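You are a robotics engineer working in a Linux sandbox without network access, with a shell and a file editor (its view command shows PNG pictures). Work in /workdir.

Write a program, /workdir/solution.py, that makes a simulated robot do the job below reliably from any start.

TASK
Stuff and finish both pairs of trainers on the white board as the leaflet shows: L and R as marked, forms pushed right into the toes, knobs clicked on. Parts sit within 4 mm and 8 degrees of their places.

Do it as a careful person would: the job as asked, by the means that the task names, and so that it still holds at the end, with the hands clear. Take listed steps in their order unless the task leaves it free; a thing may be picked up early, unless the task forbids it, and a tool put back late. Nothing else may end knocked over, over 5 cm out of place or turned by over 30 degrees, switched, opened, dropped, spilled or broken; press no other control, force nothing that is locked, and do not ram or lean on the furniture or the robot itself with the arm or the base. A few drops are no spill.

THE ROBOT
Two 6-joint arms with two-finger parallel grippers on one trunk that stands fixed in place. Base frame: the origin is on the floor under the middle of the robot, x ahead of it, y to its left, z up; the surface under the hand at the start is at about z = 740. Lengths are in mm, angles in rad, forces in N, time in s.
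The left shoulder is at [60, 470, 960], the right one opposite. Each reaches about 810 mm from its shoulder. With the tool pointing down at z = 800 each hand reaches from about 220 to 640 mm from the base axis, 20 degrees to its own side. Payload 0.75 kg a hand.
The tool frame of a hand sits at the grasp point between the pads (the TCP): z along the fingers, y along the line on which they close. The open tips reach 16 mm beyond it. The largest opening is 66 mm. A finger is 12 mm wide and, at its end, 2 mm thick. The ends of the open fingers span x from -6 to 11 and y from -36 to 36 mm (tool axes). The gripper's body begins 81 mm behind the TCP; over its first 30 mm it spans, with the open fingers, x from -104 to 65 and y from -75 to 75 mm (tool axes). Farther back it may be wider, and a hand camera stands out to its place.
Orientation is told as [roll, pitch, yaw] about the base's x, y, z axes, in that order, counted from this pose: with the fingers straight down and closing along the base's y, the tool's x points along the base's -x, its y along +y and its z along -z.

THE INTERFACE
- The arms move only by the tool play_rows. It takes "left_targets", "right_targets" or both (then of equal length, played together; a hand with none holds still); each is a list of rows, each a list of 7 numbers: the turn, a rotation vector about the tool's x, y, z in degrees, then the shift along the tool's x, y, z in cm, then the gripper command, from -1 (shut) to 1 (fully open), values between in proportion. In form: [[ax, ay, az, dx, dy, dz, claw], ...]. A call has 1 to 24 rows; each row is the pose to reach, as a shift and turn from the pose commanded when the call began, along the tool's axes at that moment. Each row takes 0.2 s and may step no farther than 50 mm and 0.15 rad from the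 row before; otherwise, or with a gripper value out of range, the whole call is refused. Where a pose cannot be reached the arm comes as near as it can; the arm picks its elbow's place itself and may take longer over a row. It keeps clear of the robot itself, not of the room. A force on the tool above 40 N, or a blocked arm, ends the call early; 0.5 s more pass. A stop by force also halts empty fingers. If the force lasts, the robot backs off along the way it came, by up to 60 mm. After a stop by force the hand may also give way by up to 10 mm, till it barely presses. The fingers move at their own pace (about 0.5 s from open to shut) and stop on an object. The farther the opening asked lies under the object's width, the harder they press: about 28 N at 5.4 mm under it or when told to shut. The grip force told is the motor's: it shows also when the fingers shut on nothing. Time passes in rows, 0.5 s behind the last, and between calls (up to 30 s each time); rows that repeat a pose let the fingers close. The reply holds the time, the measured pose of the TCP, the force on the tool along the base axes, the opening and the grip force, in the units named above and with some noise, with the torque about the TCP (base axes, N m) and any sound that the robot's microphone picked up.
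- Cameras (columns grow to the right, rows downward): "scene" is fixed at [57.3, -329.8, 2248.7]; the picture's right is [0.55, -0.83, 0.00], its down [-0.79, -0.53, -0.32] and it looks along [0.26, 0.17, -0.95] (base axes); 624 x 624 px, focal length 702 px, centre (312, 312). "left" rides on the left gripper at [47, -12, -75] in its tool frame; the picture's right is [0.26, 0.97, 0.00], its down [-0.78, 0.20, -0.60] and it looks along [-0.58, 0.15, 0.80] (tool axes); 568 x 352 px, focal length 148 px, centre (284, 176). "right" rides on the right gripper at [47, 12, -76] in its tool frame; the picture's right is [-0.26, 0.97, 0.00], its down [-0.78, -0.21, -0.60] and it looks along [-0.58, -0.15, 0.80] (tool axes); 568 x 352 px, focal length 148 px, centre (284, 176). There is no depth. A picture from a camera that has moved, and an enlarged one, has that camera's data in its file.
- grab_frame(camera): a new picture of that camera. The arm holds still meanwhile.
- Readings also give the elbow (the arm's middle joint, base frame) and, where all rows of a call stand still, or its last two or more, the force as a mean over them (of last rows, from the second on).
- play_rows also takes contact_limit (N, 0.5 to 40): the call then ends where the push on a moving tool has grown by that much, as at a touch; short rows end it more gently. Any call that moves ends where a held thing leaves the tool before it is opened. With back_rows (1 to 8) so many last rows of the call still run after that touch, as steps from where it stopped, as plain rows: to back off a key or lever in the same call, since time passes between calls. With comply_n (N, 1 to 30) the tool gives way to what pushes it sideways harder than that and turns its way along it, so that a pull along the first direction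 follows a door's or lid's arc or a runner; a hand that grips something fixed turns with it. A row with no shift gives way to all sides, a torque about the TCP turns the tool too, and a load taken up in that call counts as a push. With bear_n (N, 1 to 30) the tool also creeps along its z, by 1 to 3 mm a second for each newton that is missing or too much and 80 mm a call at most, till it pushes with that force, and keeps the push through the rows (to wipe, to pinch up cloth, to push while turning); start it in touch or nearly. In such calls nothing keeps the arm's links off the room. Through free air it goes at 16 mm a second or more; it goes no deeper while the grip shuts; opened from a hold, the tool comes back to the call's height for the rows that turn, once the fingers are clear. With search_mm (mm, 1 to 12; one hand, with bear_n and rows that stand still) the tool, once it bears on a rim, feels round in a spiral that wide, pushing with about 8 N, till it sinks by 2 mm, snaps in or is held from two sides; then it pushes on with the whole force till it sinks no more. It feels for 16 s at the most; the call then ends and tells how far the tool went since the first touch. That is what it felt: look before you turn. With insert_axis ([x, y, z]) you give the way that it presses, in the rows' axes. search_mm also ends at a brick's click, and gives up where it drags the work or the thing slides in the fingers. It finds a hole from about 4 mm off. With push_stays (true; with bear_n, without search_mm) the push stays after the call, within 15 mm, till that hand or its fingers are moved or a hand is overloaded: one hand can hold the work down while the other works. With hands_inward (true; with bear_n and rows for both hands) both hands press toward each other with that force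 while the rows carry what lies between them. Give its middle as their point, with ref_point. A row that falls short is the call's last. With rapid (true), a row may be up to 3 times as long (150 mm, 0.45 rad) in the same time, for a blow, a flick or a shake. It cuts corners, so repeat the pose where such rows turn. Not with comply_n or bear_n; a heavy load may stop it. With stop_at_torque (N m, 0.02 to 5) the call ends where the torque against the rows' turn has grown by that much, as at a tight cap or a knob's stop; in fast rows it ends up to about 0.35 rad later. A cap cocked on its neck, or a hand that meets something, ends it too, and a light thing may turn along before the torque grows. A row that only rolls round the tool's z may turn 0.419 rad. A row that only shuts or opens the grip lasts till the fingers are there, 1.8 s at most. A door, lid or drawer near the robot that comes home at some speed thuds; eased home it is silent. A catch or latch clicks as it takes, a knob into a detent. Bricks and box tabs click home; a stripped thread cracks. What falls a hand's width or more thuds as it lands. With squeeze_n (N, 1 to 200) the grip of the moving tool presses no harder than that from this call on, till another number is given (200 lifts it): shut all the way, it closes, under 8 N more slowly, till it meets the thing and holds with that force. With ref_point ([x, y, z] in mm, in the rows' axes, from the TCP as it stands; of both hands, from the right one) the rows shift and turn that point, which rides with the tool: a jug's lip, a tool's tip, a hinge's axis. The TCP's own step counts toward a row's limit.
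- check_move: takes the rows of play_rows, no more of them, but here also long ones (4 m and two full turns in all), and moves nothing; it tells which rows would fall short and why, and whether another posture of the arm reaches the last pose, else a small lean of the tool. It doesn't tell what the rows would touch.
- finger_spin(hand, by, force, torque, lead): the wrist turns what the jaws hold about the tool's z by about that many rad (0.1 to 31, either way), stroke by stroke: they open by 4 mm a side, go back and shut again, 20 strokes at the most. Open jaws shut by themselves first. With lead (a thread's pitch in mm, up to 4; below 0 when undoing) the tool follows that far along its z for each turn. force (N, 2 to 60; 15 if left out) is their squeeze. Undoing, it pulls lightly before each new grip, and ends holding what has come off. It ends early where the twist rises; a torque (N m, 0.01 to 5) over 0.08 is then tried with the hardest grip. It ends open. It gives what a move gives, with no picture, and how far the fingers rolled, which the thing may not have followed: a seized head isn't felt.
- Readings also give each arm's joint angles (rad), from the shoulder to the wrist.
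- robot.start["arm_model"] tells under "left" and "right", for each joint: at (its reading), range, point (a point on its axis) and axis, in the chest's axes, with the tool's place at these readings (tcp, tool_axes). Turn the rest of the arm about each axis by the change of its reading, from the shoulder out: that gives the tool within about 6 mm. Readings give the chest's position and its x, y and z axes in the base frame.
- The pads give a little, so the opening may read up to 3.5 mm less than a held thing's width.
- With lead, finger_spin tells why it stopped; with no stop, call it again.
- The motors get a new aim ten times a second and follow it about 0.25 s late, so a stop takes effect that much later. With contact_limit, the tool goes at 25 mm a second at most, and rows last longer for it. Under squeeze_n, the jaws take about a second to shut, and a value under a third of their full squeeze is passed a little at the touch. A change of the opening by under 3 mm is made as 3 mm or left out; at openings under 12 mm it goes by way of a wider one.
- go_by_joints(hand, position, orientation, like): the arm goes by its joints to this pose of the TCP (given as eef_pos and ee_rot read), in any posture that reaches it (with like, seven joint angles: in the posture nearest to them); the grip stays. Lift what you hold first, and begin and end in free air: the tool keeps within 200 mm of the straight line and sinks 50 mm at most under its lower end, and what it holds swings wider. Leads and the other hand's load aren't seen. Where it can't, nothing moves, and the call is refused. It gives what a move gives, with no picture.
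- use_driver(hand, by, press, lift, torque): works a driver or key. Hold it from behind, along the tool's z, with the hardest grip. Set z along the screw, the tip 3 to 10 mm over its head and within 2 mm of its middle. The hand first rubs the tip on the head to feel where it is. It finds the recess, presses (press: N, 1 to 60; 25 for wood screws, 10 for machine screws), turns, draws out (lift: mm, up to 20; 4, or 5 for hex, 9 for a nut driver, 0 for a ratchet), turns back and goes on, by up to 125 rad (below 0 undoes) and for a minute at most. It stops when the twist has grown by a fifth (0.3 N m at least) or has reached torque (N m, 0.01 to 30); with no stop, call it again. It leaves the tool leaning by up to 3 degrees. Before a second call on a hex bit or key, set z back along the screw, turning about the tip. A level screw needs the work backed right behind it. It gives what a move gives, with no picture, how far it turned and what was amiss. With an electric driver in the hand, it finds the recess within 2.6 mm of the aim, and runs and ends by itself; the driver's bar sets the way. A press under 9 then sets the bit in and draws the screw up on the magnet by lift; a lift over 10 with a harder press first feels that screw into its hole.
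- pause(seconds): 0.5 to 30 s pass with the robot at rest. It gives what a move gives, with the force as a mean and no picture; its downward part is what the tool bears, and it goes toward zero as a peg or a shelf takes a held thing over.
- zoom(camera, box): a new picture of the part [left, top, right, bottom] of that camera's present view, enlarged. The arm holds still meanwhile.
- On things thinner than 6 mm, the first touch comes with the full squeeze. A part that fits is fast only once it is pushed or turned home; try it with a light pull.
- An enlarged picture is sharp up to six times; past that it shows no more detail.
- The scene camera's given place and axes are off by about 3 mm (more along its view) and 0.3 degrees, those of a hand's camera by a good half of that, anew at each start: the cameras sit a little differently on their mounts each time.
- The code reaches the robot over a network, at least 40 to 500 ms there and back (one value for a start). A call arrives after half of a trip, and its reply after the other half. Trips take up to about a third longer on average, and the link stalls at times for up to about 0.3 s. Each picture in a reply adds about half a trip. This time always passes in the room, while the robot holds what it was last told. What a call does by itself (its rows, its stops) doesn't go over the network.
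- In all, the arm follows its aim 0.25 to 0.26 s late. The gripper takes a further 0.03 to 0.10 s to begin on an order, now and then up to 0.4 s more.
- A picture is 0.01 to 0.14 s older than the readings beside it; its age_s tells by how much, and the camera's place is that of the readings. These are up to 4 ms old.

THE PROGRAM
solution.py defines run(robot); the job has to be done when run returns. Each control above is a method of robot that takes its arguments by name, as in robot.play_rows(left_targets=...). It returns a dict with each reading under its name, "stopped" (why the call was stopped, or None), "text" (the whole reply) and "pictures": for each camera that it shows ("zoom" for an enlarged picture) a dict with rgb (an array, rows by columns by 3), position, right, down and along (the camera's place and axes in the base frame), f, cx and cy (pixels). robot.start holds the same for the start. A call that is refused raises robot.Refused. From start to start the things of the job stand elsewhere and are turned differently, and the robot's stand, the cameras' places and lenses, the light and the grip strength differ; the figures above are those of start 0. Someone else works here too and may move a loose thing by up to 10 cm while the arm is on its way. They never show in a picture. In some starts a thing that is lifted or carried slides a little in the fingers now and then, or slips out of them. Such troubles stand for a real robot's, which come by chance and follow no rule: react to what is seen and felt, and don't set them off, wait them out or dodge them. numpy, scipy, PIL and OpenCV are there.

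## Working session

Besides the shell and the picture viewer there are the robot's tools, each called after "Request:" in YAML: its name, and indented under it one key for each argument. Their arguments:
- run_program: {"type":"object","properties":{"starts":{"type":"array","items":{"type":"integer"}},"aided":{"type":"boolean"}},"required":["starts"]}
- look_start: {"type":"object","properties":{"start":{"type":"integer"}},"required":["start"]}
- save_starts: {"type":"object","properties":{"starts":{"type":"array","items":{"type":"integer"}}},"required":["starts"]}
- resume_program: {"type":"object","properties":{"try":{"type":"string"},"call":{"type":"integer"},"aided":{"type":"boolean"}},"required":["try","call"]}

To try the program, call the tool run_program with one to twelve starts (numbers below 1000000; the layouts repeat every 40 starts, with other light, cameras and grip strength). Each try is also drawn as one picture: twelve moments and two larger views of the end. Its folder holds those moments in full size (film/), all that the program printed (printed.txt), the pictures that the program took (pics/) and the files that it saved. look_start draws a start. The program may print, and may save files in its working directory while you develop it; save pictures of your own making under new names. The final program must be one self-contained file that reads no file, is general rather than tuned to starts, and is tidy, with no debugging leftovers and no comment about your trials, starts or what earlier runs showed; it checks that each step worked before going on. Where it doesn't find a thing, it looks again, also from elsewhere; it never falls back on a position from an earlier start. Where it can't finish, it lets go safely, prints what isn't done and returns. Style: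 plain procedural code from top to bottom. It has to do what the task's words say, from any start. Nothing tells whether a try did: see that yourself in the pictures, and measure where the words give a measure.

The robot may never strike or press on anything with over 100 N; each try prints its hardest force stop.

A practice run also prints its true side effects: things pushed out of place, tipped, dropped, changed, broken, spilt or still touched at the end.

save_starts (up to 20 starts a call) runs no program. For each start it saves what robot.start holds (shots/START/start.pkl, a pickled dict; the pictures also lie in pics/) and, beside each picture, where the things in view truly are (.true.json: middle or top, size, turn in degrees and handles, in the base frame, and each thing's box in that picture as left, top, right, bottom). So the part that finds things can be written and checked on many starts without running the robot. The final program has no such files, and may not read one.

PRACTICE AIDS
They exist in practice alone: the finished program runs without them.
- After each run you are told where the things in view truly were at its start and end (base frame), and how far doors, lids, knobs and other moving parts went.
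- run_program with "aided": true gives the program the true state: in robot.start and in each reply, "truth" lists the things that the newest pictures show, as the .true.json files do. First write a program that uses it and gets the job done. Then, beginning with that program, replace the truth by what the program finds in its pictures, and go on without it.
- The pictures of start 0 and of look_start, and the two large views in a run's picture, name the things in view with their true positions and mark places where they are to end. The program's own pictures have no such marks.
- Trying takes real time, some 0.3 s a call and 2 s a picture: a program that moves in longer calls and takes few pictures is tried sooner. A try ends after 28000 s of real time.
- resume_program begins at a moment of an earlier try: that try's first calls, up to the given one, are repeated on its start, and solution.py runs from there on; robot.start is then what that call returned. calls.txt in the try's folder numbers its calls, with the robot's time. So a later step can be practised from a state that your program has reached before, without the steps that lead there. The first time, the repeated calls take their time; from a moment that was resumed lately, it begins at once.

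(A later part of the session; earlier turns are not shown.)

```bash
cd /workdir && ls && wc -l src/*.py exp/*.py *.py
```

```text
__pycache__
build.sh
dev.py
dev_tail.py
exp
exp.py
kin.py
last.py
lib0.py
models.py
off.py
pics
runs
shots
solution.py
src
start0
t1.py
t10.py
t11.py
t12.py
t2.py
t3.py
t4.py
t5.py
t6.py
t7.py
t8.py
t9.py
util.py
vis.py
w
   129 src/1_math.py
   187 src/2_arm.py
   278 src/3_vision.py
    34 src/4_survey.py
    16 exp/common.py
    37 exp/e1.py
    17 exp/e2.py
    37 exp/e3.py
    34 exp/e4.py
    34 exp/e5.py
    38 exp/e6.py
    46 exp/e7.py
    34 exp/e8.py
    19 dev.py
    49 dev_tail.py
    38 exp.py
    25 kin.py
    11 last.py
    66 lib0.py
    20 models.py
    27 off.py
   711 solution.py
    20 t1.py
    53 t10.py
    29 t11.py
    27 t12.py
    44 t2.py
    24 t3.py
    17 t4.py
    15 t5.py
    20 t6.py
    18 t7.py
    20 t8.py
    39 t9.py
    50 util.py
    91 vis.py
  2354 total
```

```bash
cd /workdir && cat src/1_math.py src/2_arm.py
```

```text
"""Stuff and finish two pairs of trainers on the white board, in the leaflet's order.

Lengths are in mm and angles in rad. Poses are 4x4 matrices in the base frame.
The frame of a thing has its origin on its underside, x toward its toe and z up.
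"""
from types import SimpleNamespace

import cv2
import numpy as np
from scipy.optimize import least_squares
from scipy.spatial.transform import Rotation

TABLE = 740.0
SIDE = {"left": -1, "right": 1}
DOWN = np.diag([-1.0, 1.0, -1.0])
DEG = np.pi / 180
S = SimpleNamespace()


class Trouble(Exception):
    """A step did not work out."""


# ---------------------------------------------------------------- poses

def rx(a):
    c, s = np.cos(a), np.sin(a)
    return np.array([[1, 0, 0], [0, c, -s], [0, s, c]])


def ry(a):
    c, s = np.cos(a), np.sin(a)
    return np.array([[c, 0, s], [0, 1, 0], [-s, 0, c]])


def rz(a):
    c, s = np.cos(a), np.sin(a)
    return np.array([[c, -s, 0], [s, c, 0], [0, 0, 1]])


def pose(R=np.eye(3), p=(0, 0, 0)):
    T = np.eye(4)
    T[:3, :3], T[:3, 3] = R, p
    return T


def shift(x=0.0, y=0.0, z=0.0):
    return pose(p=(x, y, z))


def flat(x, y, yaw=0.0, z=TABLE):
    return pose(rz(yaw), (x, y, z))


def inv(T):
    return pose(T[:3, :3].T, -T[:3, :3].T @ T[:3, 3])


def apply(T, points):
    return np.asarray(points, float) @ T[:3, :3].T + T[:3, 3]


def rotvec(T):
    return Rotation.from_matrix(T[:3, :3]).as_rotvec()


def nudge(d, centre=np.zeros(3)):
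    """The motion that turns by d[:3] about centre and then shifts by d[3:]."""
    R = Rotation.from_rotvec(d[:3]).as_matrix()
    return pose(R, centre + d[3:] - R @ centre)


def between(A, B, t):
    R = A[:3, :3] @ Rotation.from_rotvec(t * rotvec(inv(A) @ B)).as_matrix()
    return pose(R, A[:3, 3] + t * (B[:3, 3] - A[:3, 3]))


def norm(v):
    return np.linalg.norm(v, axis=-1)


def wrap(a):
    return (a + np.pi) % (2 * np.pi) - np.pi


def heading(T):
    return np.arctan2(T[1, 0], T[0, 0])


def tilt_of(T):
    return np.arccos(np.clip(T[2, 2], -1, 1))


def tool(p, toward=0.0, lean=0.0, roll=0.0):
    """The hand at p, its fingers leaning from straight down toward an azimuth."""
    return pose(rz(toward) @ ry(-lean) @ rz(roll) @ DOWN, p)


# ---------------------------------------------------------------- arm model

UPPER, FOREARM, HAND = np.array([60.0, 0, 300]), 300.0, 199.8
LOW = np.array([-3.0, -1.75, 0.1, -2.9, 0.12, -2.97])
HIGH = np.array([3.0, 1.19, 3.0, 2.9, 2.12, 2.97])


def shoulder(hand):
    return np.array([60.0, -470.0 * SIDE[hand], 960.0])


def forward(hand, q):
    s = SIDE[hand]
    A = rz(s * q[0]) @ ry(q[1])
    B = A @ ry(q[2])
    R = B @ rz(s * q[3]) @ ry(q[4]) @ rz(s * q[5])
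    return pose(R, shoulder(hand) + A @ UPPER + FOREARM * B[:, 2] + HAND * R[:, 2])


def inverse(hand, T):
    """The elbow-up joint angles for a tool pose, or None if it is too far."""
    s, upper, crook = SIDE[hand], norm(UPPER), np.arctan2(UPPER[0], UPPER[2])
    w = T[:3, 3] - HAND * T[:3, 2] - shoulder(hand)
    c = (w @ w - upper ** 2 - FOREARM ** 2) / (2 * upper * FOREARM)
    if abs(c) >= 1:
        return None
    azimuth, bend = np.arctan2(w[1], w[0]), np.arccos(c)
    rise = np.arctan2(np.hypot(w[0], w[1]), w[2]) - np.arctan2(FOREARM * np.sin(bend), upper + FOREARM * c)
    M = (rz(azimuth) @ ry(rise + bend)).T @ T[:3, :3]
    return np.array([s * azimuth, rise - crook, bend + crook, s * np.arctan2(M[1, 2], M[0, 2]),
                     np.arccos(np.clip(M[2, 2], -1, 1)), s * np.arctan2(M[2, 1], -M[2, 0])])


# ---------------------------------------------------------------- true hand poses
# Each arm's errors are 18 numbers: joint offsets, the base's pose and the camera's seat.

ERROR_SIZE = np.r_[np.array([1.0, 0.6, 0.6, 2.5, 2.5, 2.5]) * DEG,
                   np.full(3, 0.25 * DEG), np.full(3, 6.0), np.full(3, 0.15 * DEG), np.full(3, 2.0)]


def true_tool(hand, q, errors=None):
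    e = S.arm[hand].errors if errors is None else errors
    return nudge(e[6:12], shoulder(hand)) @ forward(hand, q + e[:6])


def true_seat(hand, errors=None):
    e = S.arm[hand].errors if errors is None else errors
    return nudge(e[12:], S.arm[hand].seat[:3, 3]) @ S.arm[hand].seat


def joints_for(hand, T, bend=0.45):
    """The joint readings at which the hand truly has pose T, or None if it cannot."""
    e = S.arm[hand].errors
    q = inverse(hand, inv(nudge(e[6:12], shoulder(hand))) @ T)
    if q is None:
        return None
    q = q - e[:6]
    return q if q[2] > bend and (q > LOW).all() and (q < HIGH).all() else None


def joints_read(hand, T, rough):
    """Joint angles that give the read pose T, near the coarsely rounded readings."""
    q = inverse(hand, T)
    return q if q is not None and abs(q - rough).max() < 0.01 else rough


def take_readings(reply):
    for hand, arm in S.arm.items():
        R = Rotation.from_euler("xyz", reply[hand + "_ee_rot"]).as_matrix() @ DOWN
        arm.read = pose(R, reply[hand + "_eef_pos"])
        arm.q = joints_read(hand, arm.read, np.delete(reply[hand + "_joint angles"], 2))
        arm.width = reply[hand + "_gripper_width"]
        arm.force = np.array(reply[hand + "_ft_force"])
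    S.heard += reply["text"]


def where(hand):
    return true_tool(hand, S.arm[hand].q)


def fit_errors(hand):
    """Fit the arm's errors to every sighting of the board and of its own fingers."""
    arm = S.arm[hand]

    def misfit(x):
        e = x * ERROR_SIZE
        seat = true_seat(hand, e)
        out = [x, (seat[:3, 3] - arm.seat_seen) / arm.seat_doubt]
        for q, seen, weight in arm.sightings:
            C = true_tool(hand, q, e) @ seat
            out.append(weight @ np.r_[rotvec(C @ inv(seen)), C[:3, 3] - seen[:3, 3]])
        return np.concatenate(out)

    arm.errors = least_squares(misfit, arm.errors / ERROR_SIZE, loss="soft_l1", f_scale=2, max_nfev=12).x * ERROR_SIZE


# ---------------------------------------------------------------- moving
# A joint stops short of its command by its friction and the arm's weight, so every row leads it by that much.

LEVER = np.array([650, 650, 450, 150, 200, 20])
SIX = np.arange(6)


def leads(hand, q):
    """How far each joint's command has to be ahead of it, for a falling and for a rising angle."""
    upper, fore = (ry(q[1]) @ UPPER)[0] / 300, np.sin(q[1] + q[2])
    out = (rz(-SIDE[hand] * q[0]) @ forward(hand, q)[:3, 2])[0]
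    load = S.arm[hand].load * np.array([upper + fore + 0.7 * out, fore + 0.7 * out])
    return np.array([[-2.6, -9.6 - 28 * upper - 16.3 * fore - 4.8 * out - 2.5 * load[0],
                      -4.3 - 11.2 * fore - 3 * out - 2.5 * load[1], -2.9, -3.9, -1.9],
                     [2.8, 0.5 - 7.5 * upper - 0.5 * load[0], -1.7 + 2.3 * fore + 3 * out - 0.5 * load[1],
                      2.2, 4.7, 3.3]]) / 1000


def play(hand, commands, **options):
    """Play commanded joint angles as rows. Returns why it was stopped, or None."""
    arm = S.arm[hand]
    poses, last = [], arm.command
    for q in commands:
        T = forward(hand, q)
        n = int(max(norm(T[:3, 3] - last[:3, 3]) / 49, norm(rotvec(inv(last) @ T)) / 0.147)) + 1
        poses += [between(last, T, (i + 1) / n) for i in range(n)]
        last = T
    for i in range(0, len(poses), 24):
        steps = [inv(arm.command) @ T for T in poses[i:i + 24]]
        rows = [np.r_[rotvec(D) / DEG, D[:3, 3] / 10, arm.claw].tolist() for D in steps]
        reply = S.robot.play_rows(**{hand + "_targets": rows}, **options)
        take_readings(reply)
        if reply["stopped"]:
            arm.aim, arm.command, arm.lost = arm.q, arm.read, True
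            return reply["stopped"]
        arm.command = poses[i:i + 24][-1]
    arm.aim = commands[-1]
    return None


def follow(hand, path, **options):
    """Move through joint angles, leading each joint by its friction."""
    arm = S.arm[hand]
    lead, turned, commands = np.clip(arm.aim - arm.q, *leads(hand, arm.q)), arm.q.copy(), []
    for q in path:
        going = abs(q - turned) * LEVER > 0.35
        lead = np.where(going, leads(hand, q)[(q > turned).astype(int), SIX], lead)
        turned = np.where(going, q, turned)
        commands.append(turned + lead)
    return play(hand, commands + commands[-1:], **options)


def straight(hand, poses, step=12.0):
    """Joint angles along straight lines through the poses, or None if it leaves the arm's reach."""
    path = []
    for A, B in zip(poses, poses[1:]):
        n = int(max(norm(B[:3, 3] - A[:3, 3]) / step, norm(rotvec(inv(A) @ B)) / min(0.11, step / 150))) + 1
        for i in range(n):
            q = joints_for(hand, between(A, B, (i + 1) / n), 0.33)
            if q is None or path and abs(q - path[-1]).max() > 0.6:
                return None
            path.append(q)
    return path


def glide(hand, *poses, step=12.0, **options):
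    path = straight(hand, [where(hand), *poses], step)
    if path is None:
        raise Trouble("a pose is out of the %s arm's reach" % hand)
    return follow(hand, path, **options)


def settle(hand, T, within=1.3, tries=3):
    """Work off what is left between the hand and pose T, in free air."""
    trim = np.zeros(3)
    for i in range(tries):
        miss = T[:3, 3] - where(hand)[:3, 3]
        if norm(miss) < within:
            break
        trim += 0.8 * np.clip(miss, -4, 4) * (i > 0)
        glide(hand, shift(*trim) @ T)


def set_claw(hand, width, **options):
    """Open or shut the fingers to a width, the arm keeping still."""
    arm = S.arm[hand]
    arm.claw = float(np.clip(width / 33 - 1, -1, 1))
    return play(hand, [arm.aim] * 3, **options)


def jump(hand, q):
    """Go by the joints in free air, which also makes the commanded pose known again."""
    arm = S.arm[hand]
    aim = q + leads(hand, q)[(q > arm.q).astype(int), SIX]
    T = forward(hand, aim)
    reply = S.robot.go_by_joints(hand=hand, position=T[:3, 3].tolist(), like=np.insert(aim, 2, 0).tolist(),
                                 orientation=Rotation.from_matrix(T[:3, :3] @ DOWN).as_euler("xyz").tolist())
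    take_readings(reply)
    arm.aim, arm.command, arm.lost = aim, T, bool(reply["stopped"])


def swing(hand, q):
    """Turn all joints evenly to the angles q."""
    now = S.arm[hand].q
    fine = [now + (q - now) * t for t in np.linspace(0, 1, 121)]
    path, last = [], forward(hand, now)
    for a, b in zip(fine, fine[1:]):
        T = forward(hand, b)
        if norm(T[:3, 3] - last[:3, 3]) > 44 or norm(rotvec(inv(last) @ T)) > 0.135:
            path.append(a)
            last = forward(hand, a)
    return follow(hand, path + [q])


def start_arms(robot):
    S.robot, S.heard = robot, ""
    S.arm = {hand: SimpleNamespace(errors=np.zeros(18), load=0.0, claw=1.0, lost=True, sightings=[],
                                   seat_seen=np.zeros(3), seat_doubt=1e6) for hand in SIDE}
    take_readings(robot.start)
    for hand, arm in S.arm.items():
        arm.seat = inv(arm.read) @ camera_pose(robot.start["pictures"][hand])
        arm.aim, arm.command = arm.q, arm.read
```

```bash
cd /workdir && cat src/3_vision.py src/4_survey.py
```

```text
# ---------------------------------------------------------------- pictures

LIGHT, RED, WARM, GREEN = range(4)


def camera_pose(picture):
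    R = np.array([picture["right"], picture["down"], picture["along"]], float).T
    return pose(Rotation.from_matrix(R).as_matrix(), picture["position"])


def make_view(picture, place):
    """A picture with its camera's true pose and the colour channels in which edges are sought."""
    rgb = np.asarray(picture["rgb"]).astype(np.float32)
    r, g, b = np.moveaxis(cv2.GaussianBlur(rgb, (0, 0), 0.8), 2, 0)
    return SimpleNamespace(rgb=rgb, place=place, f=picture["f"], centre=np.array([picture["cx"], picture["cy"]]) - 0.5,
                           size=np.array(rgb.shape[1::-1]), channels=np.stack([b, r - g, r - b, g]),
                           free=np.ones(rgb.shape[:2], bool))


def pixels(view, points):
    """Where points of the base frame show in a view, and how far ahead of it they are."""
    P = apply(inv(view.place), points)
    return view.f * P[..., :2] / np.maximum(P[..., 2:], 1e-3) + view.centre, P[..., 2]


def in_view(view, uv, depth):
    u, v = np.moveaxis(np.clip(uv, 0, view.size - 1).astype(int), -1, 0)
    return (depth > 15) & (uv > 2).all(-1) & (uv < view.size - 3).all(-1) & view.free[v, u]


def sample(channels, which, uv):
    height, width = channels.shape[1:]
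    u, v = np.clip(uv[..., 0], 0, width - 1), np.clip(uv[..., 1], 0, height - 1) + height * which
    return cv2.remap(channels.reshape(-1, width), u.astype(np.float32), v.astype(np.float32), cv2.INTER_LINEAR)


def from_above(view, frame, half, grain):
    """The view laid flat on the plane of a frame: colours, where they are valid, and each cell's place."""
    x, y = np.meshgrid(np.arange(half[0], -half[0] - 1e-6, -grain), np.arange(half[1], -half[1] - 1e-6, -grain),
                       indexing="ij")
    points = apply(frame, np.stack([x, y, 0 * x], -1))
    uv, depth = pixels(view, points)
    valid = in_view(view, uv, depth)
    uv = np.clip(uv, -1, view.size).astype(np.float32)
    return cv2.remap(view.rgb, uv[..., 0], uv[..., 1], cv2.INTER_LINEAR), valid, points


def zoom_box(whole, points):
    """The box of a camera's view that holds the points, or None if they are not in it."""
    uv, depth = pixels(whole, points)
    if (depth < 15).all():
        return None
    uv = np.clip(uv[depth >= 15], 0, whole.size)
    half = np.clip(np.max(np.ptp(uv, axis=0) / whole.size), 1 / 6, 1) * whole.size / 2
    middle = np.clip((uv.min(0) + uv.max(0)) / 2, half, whole.size - half)
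    return [int(round(v)) for v in np.r_[middle - half, middle + half]]


FINGER = np.array([[x, y, z] for z, xs, thick in ((17, (-3, 10), 3.5), (-50, (-27, 35), 33))
                   for x in xs for y in (-1, thick)], float)


def hide(view, points):
    """Mark what lies behind the hull of the points as not seen."""
    hull = cv2.convexHull(np.clip(pixels(view, points)[0], -2e4, 2e4).astype(np.int32))
    view.free &= cv2.fillConvexPoly(np.zeros(view.free.shape, np.uint8), hull, 1) == 0


def mask_fingers(view, width):
    for side in (1, -1):
        hide(view, apply(view.hand, (FINGER + [0, width / 2, 0]) * [1, side, 1]))


def look(camera, points=None):
    """A new view from a camera, enlarged on the given points."""
    whole = S.whole[camera]
    whole.place = S.scene_place if camera == "scene" else where(camera) @ true_seat(camera)
    box = None if points is None else zoom_box(whole, points)
    if box is None or box[2] - box[0] > 0.95 * whole.size[0]:
        picture = S.robot.grab_frame(camera=camera)["pictures"][camera]
    else:
        picture = S.robot.zoom(camera=camera, box=box)["pictures"]["zoom"]
    view = make_view(picture, whole.place)
    if camera != "scene":
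        view.q, view.hand = S.arm[camera].q, where(camera)
        mask_fingers(view, S.arm[camera].width)
    return view


# ---------------------------------------------------------------- edge models
# An edge is a row: point, tangent, channel. The channel grows toward the tangent's right.

def chain(points, step=4.0, channel=LIGHT):
    rows = []
    points = np.asarray(points, float)
        length = norm(b - a)
        n = max(1, round(length / step))
        rows += [np.r_[a + (b - a) * (i + 0.5) / n, (b - a) / length, channel] for i in range(n)]
    return np.array(rows)


def polygon(xy, z, step=4.0, sign=1, channel=LIGHT):
    """A level polygon whose channel is lower inside (sign 1) or higher inside (sign -1)."""
    P = np.c_[xy, np.full(len(xy), z)]
    if sign * np.cross(P, np.roll(P, -1, 0))[:, 2].sum() < 0:
        P = P[::-1]
    return chain(np.vstack([P, P[:1]]), step, channel)


def circle(centre, radius, n=24, sign=1, channel=LIGHT):
    a = sign * np.arange(n) * 2 * np.pi / n
    c, s, zero = np.cos(a), np.sin(a), np.zeros(n)
    return np.c_[centre + radius * np.c_[c, s, zero], -sign * s, sign * c, zero, zero + channel]


def rectangle(x, y, half_x, half_y):
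    return np.array([[-1, -1], [1, -1], [1, 1], [-1, 1]]) * [half_x, half_y] + [x, y]


def moved(T, edges):
    return np.c_[apply(T, edges[:, :3]), edges[:, 3:6] @ T[:3, :3].T, edges[:, 6]]


def project_edges(view, edges):
    uv, depth = pixels(view, edges[:, :3])
    t = pixels(view, edges[:, :3] + 0.2 * edges[:, 3:6])[0] - uv
    t /= norm(t)[:, None] + 1e-9
    return uv, np.c_[t[:, 1], -t[:, 0]] * -1, in_view(view, uv, depth)


def find_edges(view, edges, reach):
    """For each model edge, the nearest strong step in the picture along its normal."""
    uv, n, visible = project_edges(view, edges)
    s = np.arange(-reach - 1, reach + 1.01, 0.5)
    profile = sample(view.channels, edges[:, 6:], uv[:, None] + s[:, None] * n[:, None])
    g, s = profile[:, 2:] - profile[:, :-2], s[1:-1]
    i, j = np.clip(np.argmax(g * np.exp(-0.5 * (s / reach) ** 2), 1), 1, len(s) - 2), np.arange(len(edges))
    a, b, c = g[j, i - 1], g[j, i], g[j, i + 1]
    offset = s[i] + 0.5 * np.clip(0.5 * (a - c) / np.minimum(a - 2 * b + c, -1e-6), -1, 1)
    weight = np.clip(b / 10, 0, 1) * (b > 1.8) * (b >= a) * (b >= c) * visible
    return uv + offset[:, None] * n, n, weight, visible


def align(views, model, start, doubt, reaches=(10, 6, 4, 3, 2, 2), centre=None):
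    """Refine the pose of a model on the edges in the views.

    model(view, pose) gives edges in the thing's frame; doubt is how far the start may be off
    (three turns about centre, three shifts). Gives the pose, the number of edges that were met,
    their share of those in view, and the information matrix.
    """
    centre = start[:3, 3] if centre is None else centre
    d, prior = np.zeros(6), np.diag(np.asarray(doubt, float) ** -2)
    for reach in reaches:
        T = nudge(d, centre) @ start
        shapes = [model(view, T) for view in views]
        hits = [find_edges(view, moved(T, edges), reach) for view, edges in zip(views, shapes)]
        scale = 0.25 * reach
        for _ in range(3):
            T = nudge(d, centre) @ start
            info, pull, met, shown = np.zeros((6, 6)), np.zeros(6), 0, 0
            for view, edges, (uv, n, weight, visible) in zip(views, shapes, hits):
                P = apply(T, edges[:, :3])
                now, depth = pixels(view, P)
                miss = np.sum((uv - now) * n, 1) * visible
                G = np.c_[view.f * n, -np.sum(n * (now - view.centre), 1)] / np.maximum(depth, 15)[:, None]
                G = G @ view.place[:3, :3].T * visible[:, None]
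                J = np.c_[np.cross(P - centre - d[3:], G), G]
                k = weight / (1 + (miss / scale) ** 2) / max(1, scale) ** 2
                info, pull = info + J.T @ (J * k[:, None]), pull + J.T @ (k * miss)
                met, shown = met + np.sum((weight > 0) & (abs(miss) < 0.6 * reach)), shown + visible.sum()
            d = d + np.linalg.solve(info + prior, pull - prior @ d)
    return SimpleNamespace(pose=nudge(d, centre) @ start, met=met, share=met / max(shown, 1), info=info)


def best_of(view, edges, poses, blur=2.0):
    """The poses ranked by how well the edges lie on steps in the picture."""
    poses = np.asarray(poses)
    channels = np.stack([cv2.GaussianBlur(c, (0, 0), blur) for c in view.channels])
    points = edges[:, :3] @ poses[:, :3, :3].transpose(0, 2, 1) + poses[:, None, :3, 3]
    uv, depth = pixels(view, points)
    t = pixels(view, points + 0.2 * edges[:, 3:6] @ poses[:, :3, :3].transpose(0, 2, 1))[0] - uv
    n = np.stack([-t[..., 1], t[..., 0]], -1) * blur / (norm(t)[..., None] + 1e-9)
    step = sample(channels, edges[:, 6], uv + n) - sample(channels, edges[:, 6], uv - n)
    return poses[np.argsort(-(np.clip(step, -10, 25) * in_view(view, uv, depth)).sum(1))]


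def grid(*axes):
    return np.stack(np.meshgrid(*axes, indexing="ij"), -1).reshape(-1, len(axes))


# ---------------------------------------------------------------- the board

FLOOR, TOP = 9.0, 17.0
BAY_Y = (150.0, 50.0, -50.0, -150.0)
GLYPH = {"L": [np.array([[17.3, 12], [-17.3, 12], [-17.3, -13.7], [-11.9, -13.7], [-11.9, 5], [17.3, 5]])],
         "R": [np.array([[16.6, 14.2], [-16.7, 14.2], [-16.7, 7.4], [-3.9, 7.4], [-3.9, -1], [-16.7, -8.9],
                         [-16.7, -16.3], [-3, -7.5], [-0.7, -11.5], [3.8, -14.5], [8.9, -14.7], [13.3, -12.5],
                         [15.6, -9], [16.6, -4.6]]),
               np.array([[11.3, 7.5], [11.3, -2.8], [10.9, -5.4], [8.7, -7.7], [4.2, -7.7], [2.4, -6.3],
                         [1.3, -4.3], [1.3, 7.5]])]}


def letter(name, x, y, z, scale, step=4.0):
    return np.vstack([polygon(xy * scale + [x, y], z, step, 1 - 2 * i) for i, xy in enumerate(GLYPH[name])])


def board_edges():
    parts = []
    for name, y in zip("LRLR", BAY_Y):
        parts += [polygon(rectangle(-34, y, 25, 15), FLOOR, 5), letter(name, 41, y, FLOOR + 0.2, 1),
                  letter(name, -116.1, y, TOP + 0.1, 0.5, 3)]
    for s in (1, -1):
        parts += [chain([[128.1 * s, 190 * s, TOP], [128.1 * s, -190 * s, TOP]], 8),
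                  chain([[-116 * s, 202.1 * s, TOP], [116 * s, 202.1 * s, TOP]], 8)]
    return np.vstack(parts)


BOARD = board_edges()


def spot_board(view):
    """The board's rough pose, by matching a drawing of it to the view laid flat."""
    grain = 2.5
    drawing = np.ones((int(250 / grain), int(396 / grain), 3), np.float32)
    for i, (name, y) in enumerate(zip("LRLR", BAY_Y)):
        shapes = [(rectangle(-34, y, 25, 15), (0.85, 0.35, 0.15) if i > 1 else (0.2, 0.2, 0.2)),
                  (GLYPH[name][0] + [41, y], (0.2, 0.2, 0.2))]
        for xy, colour in shapes:
            cells = (np.array(drawing.shape[1::-1]) - 1) / 2 - xy[:, ::-1] / grain
            cv2.fillPoly(drawing, [np.round(cells).astype(np.int32)], colour)
    found = []
    for yaw in np.arange(-12, 13, 3) * DEG:
        rgb, _, points = from_above(view, flat(520, 0, yaw, TABLE + FLOOR), (350, 500), grain)
        score = cv2.matchTemplate(rgb, drawing, cv2.TM_CCOEFF_NORMED)
        i, j = np.unravel_index(score.argmax(), score.shape)
        found.append((score.max(), *points[i + len(drawing) // 2, j + drawing.shape[1] // 2, :2], yaw))
    return flat(*max(found)[1:])


def box_corners(T, low, high):
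    return apply(T, grid(*zip(low, high)))


def find_board():
    """Fix the board's pose and correct the scene camera's place on it."""
    rough = spot_board(look("scene"))
    view = look("scene", box_corners(rough, (-150, -220, 0), (150, 220, 20)))
    fit = align([view], lambda *_: BOARD, rough, [0.004, 0.004, 0.05, 8, 8, 4], (14, 10, 6, 4, 3, 2, 2))
    if fit.met < 250 or fit.share < 0.55:
        return False
    S.board = flat(*fit.pose[:2, 3], heading(fit.pose))
    S.scene_place = S.board @ inv(fit.pose) @ S.scene_place
    return True


def sight_board(hand, view, span):
    """Locate the hand's camera on the board, seeking over span rad, and refit the arm's errors."""
    eye, start = view.place[:3, 3], S.board
    if span:
        steps = np.arange(-span, span + 1e-6, 0.014)
        turns = grid(steps, steps, steps[::2]) @ view.place[:3, :3].T
        start = best_of(view, BOARD[::3], [nudge(np.r_[w, 0, 0, 0], eye) @ start for w in turns], 3.0)[0]
    fit = align([view], lambda *_: BOARD, start, [0.05] * 3 + [15] * 3, (14, 10, 6, 4, 3, 2, 2), eye)
    if fit.met < 110 or fit.share < 0.6:
        return False
    spread = np.linalg.inv(fit.info) * 0.3 + np.diag([0.0012] * 3 + [0.3] * 3) ** 2
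    S.arm[hand].sightings.append((view.q, S.board @ inv(fit.pose) @ view.place, np.linalg.inv(np.linalg.cholesky(spread))))
    fit_errors(hand)
    return True


def start_cameras():
    pictures = S.robot.start["pictures"]
    S.whole = {name: make_view(pictures[name], camera_pose(pictures[name])) for name in ("scene", *SIDE)}
    S.scene_place = S.whole["scene"].place


# ---------------------------------------------------------------- getting ready

def bearing(hand, p):
    return np.arctan2(*(np.asarray(p) - shoulder(hand))[1::-1])


def park_angles(hand):
    return inverse(hand, tool([130, -720 * SIDE[hand], 1020], -1.3 * SIDE[hand]))


def within_reach(hand, T, bend=0.6):
    """Joint angles for pose T, drawn toward the shoulder as far as need be."""
    way = bearing(hand, T[:3, 3])
    for back in range(0, 300, 10):
        q = joints_for(hand, shift(-back * np.cos(way), -back * np.sin(way)) @ T, bend)
        if q is not None:
            return q
    return None


def calibrate(hand):
    """Learn the arm's errors by looking at the empty board from several postures."""
    arm = S.arm[hand]
    middle = apply(S.board, [-30, -40 * SIDE[hand], TOP])
    for aside, lean, roll in ((0, 35, 0), (55, 35, -10), (0, 12, 70), (-55, 35, 10), (0, 52, -60), (20, 45, 70), (0, 15, -30)):
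        T = tool(middle, bearing(hand, middle) + aside * DEG, lean * DEG, roll * DEG)
        q = within_reach(hand, T @ shift(z=-165 / np.cos(lean * DEG) ** 0.7))
        if q is not None:
            swing(hand, q)
            view = look(hand, box_corners(S.board, (-130, -205, 0), (130, 205, 20)))
            sight_board(hand, view, (0.14, 0.07, 0.04, 0.03, 0)[min(len(arm.sightings), 4)])
    return len(arm.sightings) >= 4
```

```bash
cd /workdir && cat dev_tail.py exp/common.py exp/e7.py build.sh off.py last.py
```

```text
# ================================================================ DEV ONLY
import pickle, time, traceback, os, glob
np.set_printoptions(precision=2, suppress=True, linewidth=180)
_LOG = open('log.txt', 'w')
def log(*a):
    print('[%d]' % getattr(S.robot, 'n', 0), *a, file=_LOG); _LOG.flush()
def show(T):
    return '(%.1f %.1f %.1f | %s)' % (*T[:3, 3], np.round(Rotation.from_matrix(T[:3, :3]).as_euler('xyz', degrees=True), 1))
def diff(A, B):
    return 'dp %s dr %s' % (np.round(A[:3, 3] - B[:3, 3], 1), np.round(rotvec(A @ inv(B)) / DEG, 1))
class Counter:
    def __init__(self, robot, n=0):
        self.r, self.n, self.start, self.Refused, self.truth, self.clock = robot, n, robot.start, robot.Refused, robot.start.get('truth'), 0
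    def __getattr__(self, name):
        f = getattr(self.r, name)
        def call(**k):
            self.n += 1
            out = f(**k)
            if out.get('truth'): self.truth = out['truth']
            self.clock = out.get('clock', self.clock); self.last = out
            return out
        return call
def checkpoint(name):
    d = {k: v for k, v in vars(S).items() if k != 'robot'}
    pickle.dump((S.robot.n, d), open('ck_%s.pkl' % name, 'wb'))
    log('CHECKPOINT', name, 'call', S.robot.n, 'clock', S.robot.clock)
def restore(robot, path):
    n, d = pickle.load(open(path, 'rb'))
    vars(S).update(d); S.robot = Counter(robot, n)
    for a in S.arm.values(): a.load = getattr(a, 'load', 0)
KEPT = []
def keep(view, tag=''):
    v = {k: x for k, x in vars(view).items() if k not in ('channels', 'rgb')}
    v['rgb'] = view.rgb.astype(np.uint8); v['tag'] = tag; v['call'] = S.robot.n; v['truth'] = S.robot.truth
    pickle.dump(v, open('v%04d_%s.pkl' % (S.robot.n, tag), 'wb'))
    return view
def true_pose(t):
    return flat(*t['centre'][:2], (t['yaw'] + 90) * DEG, t['foot_top_z'][0])
def truths(name):
    return [t for t in S.robot.truth if t['name'].endswith(name)]
def run(robot):
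    try:
        experiment(robot)
    except BaseException:
        print(traceback.format_exc(), file=_LOG); _LOG.flush()
        print(traceback.format_exc()[-300:])

TIP = shift(4, 0, 16)
def tip(p, toward=0, lean=0, roll=0): return tool(p, toward, lean, roll) @ inv(TIP)
def tr(name, p, rel=None):
    ts = truths(name)
    if not ts: return '-'
    t = min(ts, key=lambda t: norm(np.array(t['centre'][:2]) - p[:2]))
    if 'now' in t: return 'tongue %.0f' % t['now']
    c = np.array(t['centre']) - (0 if rel is None else rel)
    return '%s %s yaw %.0f tilt %d z %s' % (name, c, t['yaw'] + 90, t['tilt'], np.array(t['foot_top_z']) - (0 if rel is None else rel[2]))
def snap(p, tag, r=130):
    keep(look('scene', box_corners(shift(*p), (-r, -r, -40), (r, r, 40))), tag)
OFF = np.array([5.2, 8.2, 0])
def form_pose(p, sign=1):
    t = min(truths('form'), key=lambda t: norm(np.array(t['centre'][:2]) - p[:2]))
    return pose(rz((t['yaw'] + 90) * DEG) @ ry(sign * t['tilt'] * DEG), np.array(t['centre']) + OFF) @ shift(z=-16)
def near(h): return look(h, box_corners(where(h), (-30, -35, -10), (30, 35, 40)))
TIP = shift(4, 0, 16)
def tip(p, toward=0, lean=0, roll=0): return tool(p, toward, lean, roll) @ inv(TIP)
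def tr(name, p, rel=None):
    ts = truths(name)
    if not ts: return '-'
    t = min(ts, key=lambda t: norm(np.array(t['centre'][:2]) - p[:2]))
    if 'now' in t: return 'tongue %.0f' % t['now']
    c = np.array(t['centre']) - (0 if rel is None else rel)
    return '%s %s yaw %.0f tilt %d z %s' % (name, c, t['yaw'] + 90, t['tilt'], np.array(t['foot_top_z']) - (0 if rel is None else rel[2]))
def snap(p, tag, r=130):
    keep(look('scene', box_corners(shift(*p), (-r, -r, -40), (r, r, 40))), tag)
OFF = np.array([5.2, 8.2, 0])
def form_pose(p, sign=1):
    t = min(truths('form'), key=lambda t: norm(np.array(t['centre'][:2]) - p[:2]))
    return pose(rz((t['yaw'] + 90) * DEG) @ ry(sign * t['tilt'] * DEG), np.array(t['centre']) + OFF) @ shift(z=-16)
def near(h): return look(h, box_corners(where(h), (-30, -35, -10), (30, 35, 40)))
def experiment(robot):
    restore(robot, '/workdir/runs/009_start0/ck_shoe.pkl')
    h = 'left'; arm = S.arm[h]
    F = flat(350.5, 273.6, -88.2 * DEG)
    B = S.board @ flat(2, 149.5, 0, 8); O = np.array([489, 114, 748.])
    G = F @ tip([-10, 0, 3.5], 0, 35 * DEG)
    arm.claw = 1
    swing(h, joints_for(h, shift(z=110) @ G))
    glide(h, shift(z=35) @ G)
    glide(h, G, step=6); settle(h, G); log(diff(where(h), G))
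    keep(near(h), 'open'); log(tr('form', F[:3, 3]), arm.width)
    set_claw(h, 0, squeeze_n=14)
    keep(near(h), 'shut'); log(tr('form', F[:3, 3]), arm.width)
    glide(h, shift(z=130) @ G)
    keep(near(h), 'lift'); log(tr('form', F[:3, 3]), arm.width)
    held = inv(G) @ F
    def at(x, z, th): return B @ pose(ry(th * DEG), [x, 0, z]) @ shift(-51) @ inv(held)
    swing(h, joints_for(h, at(-38, 130, 45)))
    glide(h, at(-38, 90, 45))
    keep(near(h), 'over'); new = inv(where(h)) @ form_pose(O); log('moved in hand', show(inv(held) @ new)); held = new
    checkpoint('over')
    for s in ((-36, 62, 45), (-28, 48, 42), (-20, 42, 38), (-8, 41, 35), (4, 41, 34), (14, 40, 34), (24, 39, 34)):
        st = glide(h, at(*s), step=4)
        keep(near(h), 'in'); log(s, st, diff(where(h), at(*s)), arm.force, arm.width, '\n   ', tr('form', O, O), 'want', apply(pose(ry(s[2]*DEG), [s[0], 0, s[1]]), [-51, 0, 16]), tr('trainer', O, O)[8:32], tr('tongue', O))
        if st or norm(where(h)[:3, 3] - at(*s)[:3, 3]) > 6: break
    checkpoint('in')
    set_claw(h, 66)
    glide(h, shift(z=70) @ where(h), step=6)
    keep(look(h), 'out'); log(tr('form', O, O), tr('trainer', O, O), tr('tongue', O))
    checkpoint('out')
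#!/bin/bash
# ./build.sh exp/NAME.py -> solution.py (development build);  ./build.sh -> final build
cd /workdir
if [ -n "$1" ]; then cat src/*.py dev_tail.py "$1" > solution.py; else cat src/*.py > solution.py; fi
python3 -m py_compile solution.py && wc -l solution.py
"offline helper: loads the real code"
import pickle,glob,json,sys
import util
for f in sorted(glob.glob('/workdir/src/*.py')): exec(compile(open(f).read(),f,'exec'))
np.set_printoptions(precision=2,suppress=True,linewidth=200)
def getview(path):
    d=pickle.load(open(path,'rb'))
    v=make_view(dict(rgb=d['rgb'],f=d['f'],cx=d['centre'][0]+.5,cy=d['centre'][1]+.5),d['place'])
    for k,x in d.items():
        if k!='rgb': setattr(v,k,x)
    return v
def views(run,tag='*'): return [getview(p) for p in sorted(glob.glob(f'/workdir/runs/{run}/v*_{tag}.pkl'))]
def img(v,g=0.7,mask=False):
    im=(255*(v.rgb/255)**g).astype(np.uint8)
    if mask: im[~v.free]=im[~v.free]//2+np.array([90,0,0],np.uint8)
    return im
def draw(im,v,P,col=(255,255,0),r=0,k=1):
    uv,d=pixels(v,np.asarray(P)[...,:3].reshape(-1,3))
    for (a,b),z in zip(uv,d):
        if z>5 and abs(a)<3000 and abs(b)<3000: cv2.circle(im,(int(round((a+.5)*k-.5)),int(round((b+.5)*k-.5))),r,col,-1)
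    return im
def show(T):
    return '(%.1f %.1f %.1f | %s)' % (*T[:3, 3], np.round(Rotation.from_matrix(T[:3, :3]).as_euler('xyz', degrees=True), 1))
def true_pose(t):
    return flat(*t['centre'][:2], (t['yaw'] + 90) * DEG, t['foot_top_z'][0])
def loadck(run,name):
    n,d=pickle.load(open(f'/workdir/runs/{run}/ck_{name}.pkl','rb'));vars(S).update(d);return n
"python3 last.py [tagglob] [cols] [scale] [run]: sheet of kept views of the newest run + its log"
exec(open('/workdir/off.py').read())
a=sys.argv[1:]+[None]*4
run=a[3] or sorted(glob.glob('/workdir/runs/*'))[-1].split('/')[-1]
print(run);print(open(f'/workdir/runs/{run}/log.txt').read()[-5000:])
V=views(run,a[0] or '*');ims=[]
for v in V:
    im=img(v,.6)
    if im.shape[0]>400: im=cv2.resize(im,(568,568),interpolation=cv2.INTER_AREA)[108:460]
    ims.append(cv2.putText(im.copy(),f'{v.call} {v.tag}',(4,16),0,.55,(255,255,0),1))
if ims: util.sheet(ims,'/workdir/w/a.png',int(a[1] or 3),float(a[2] or .8))
```

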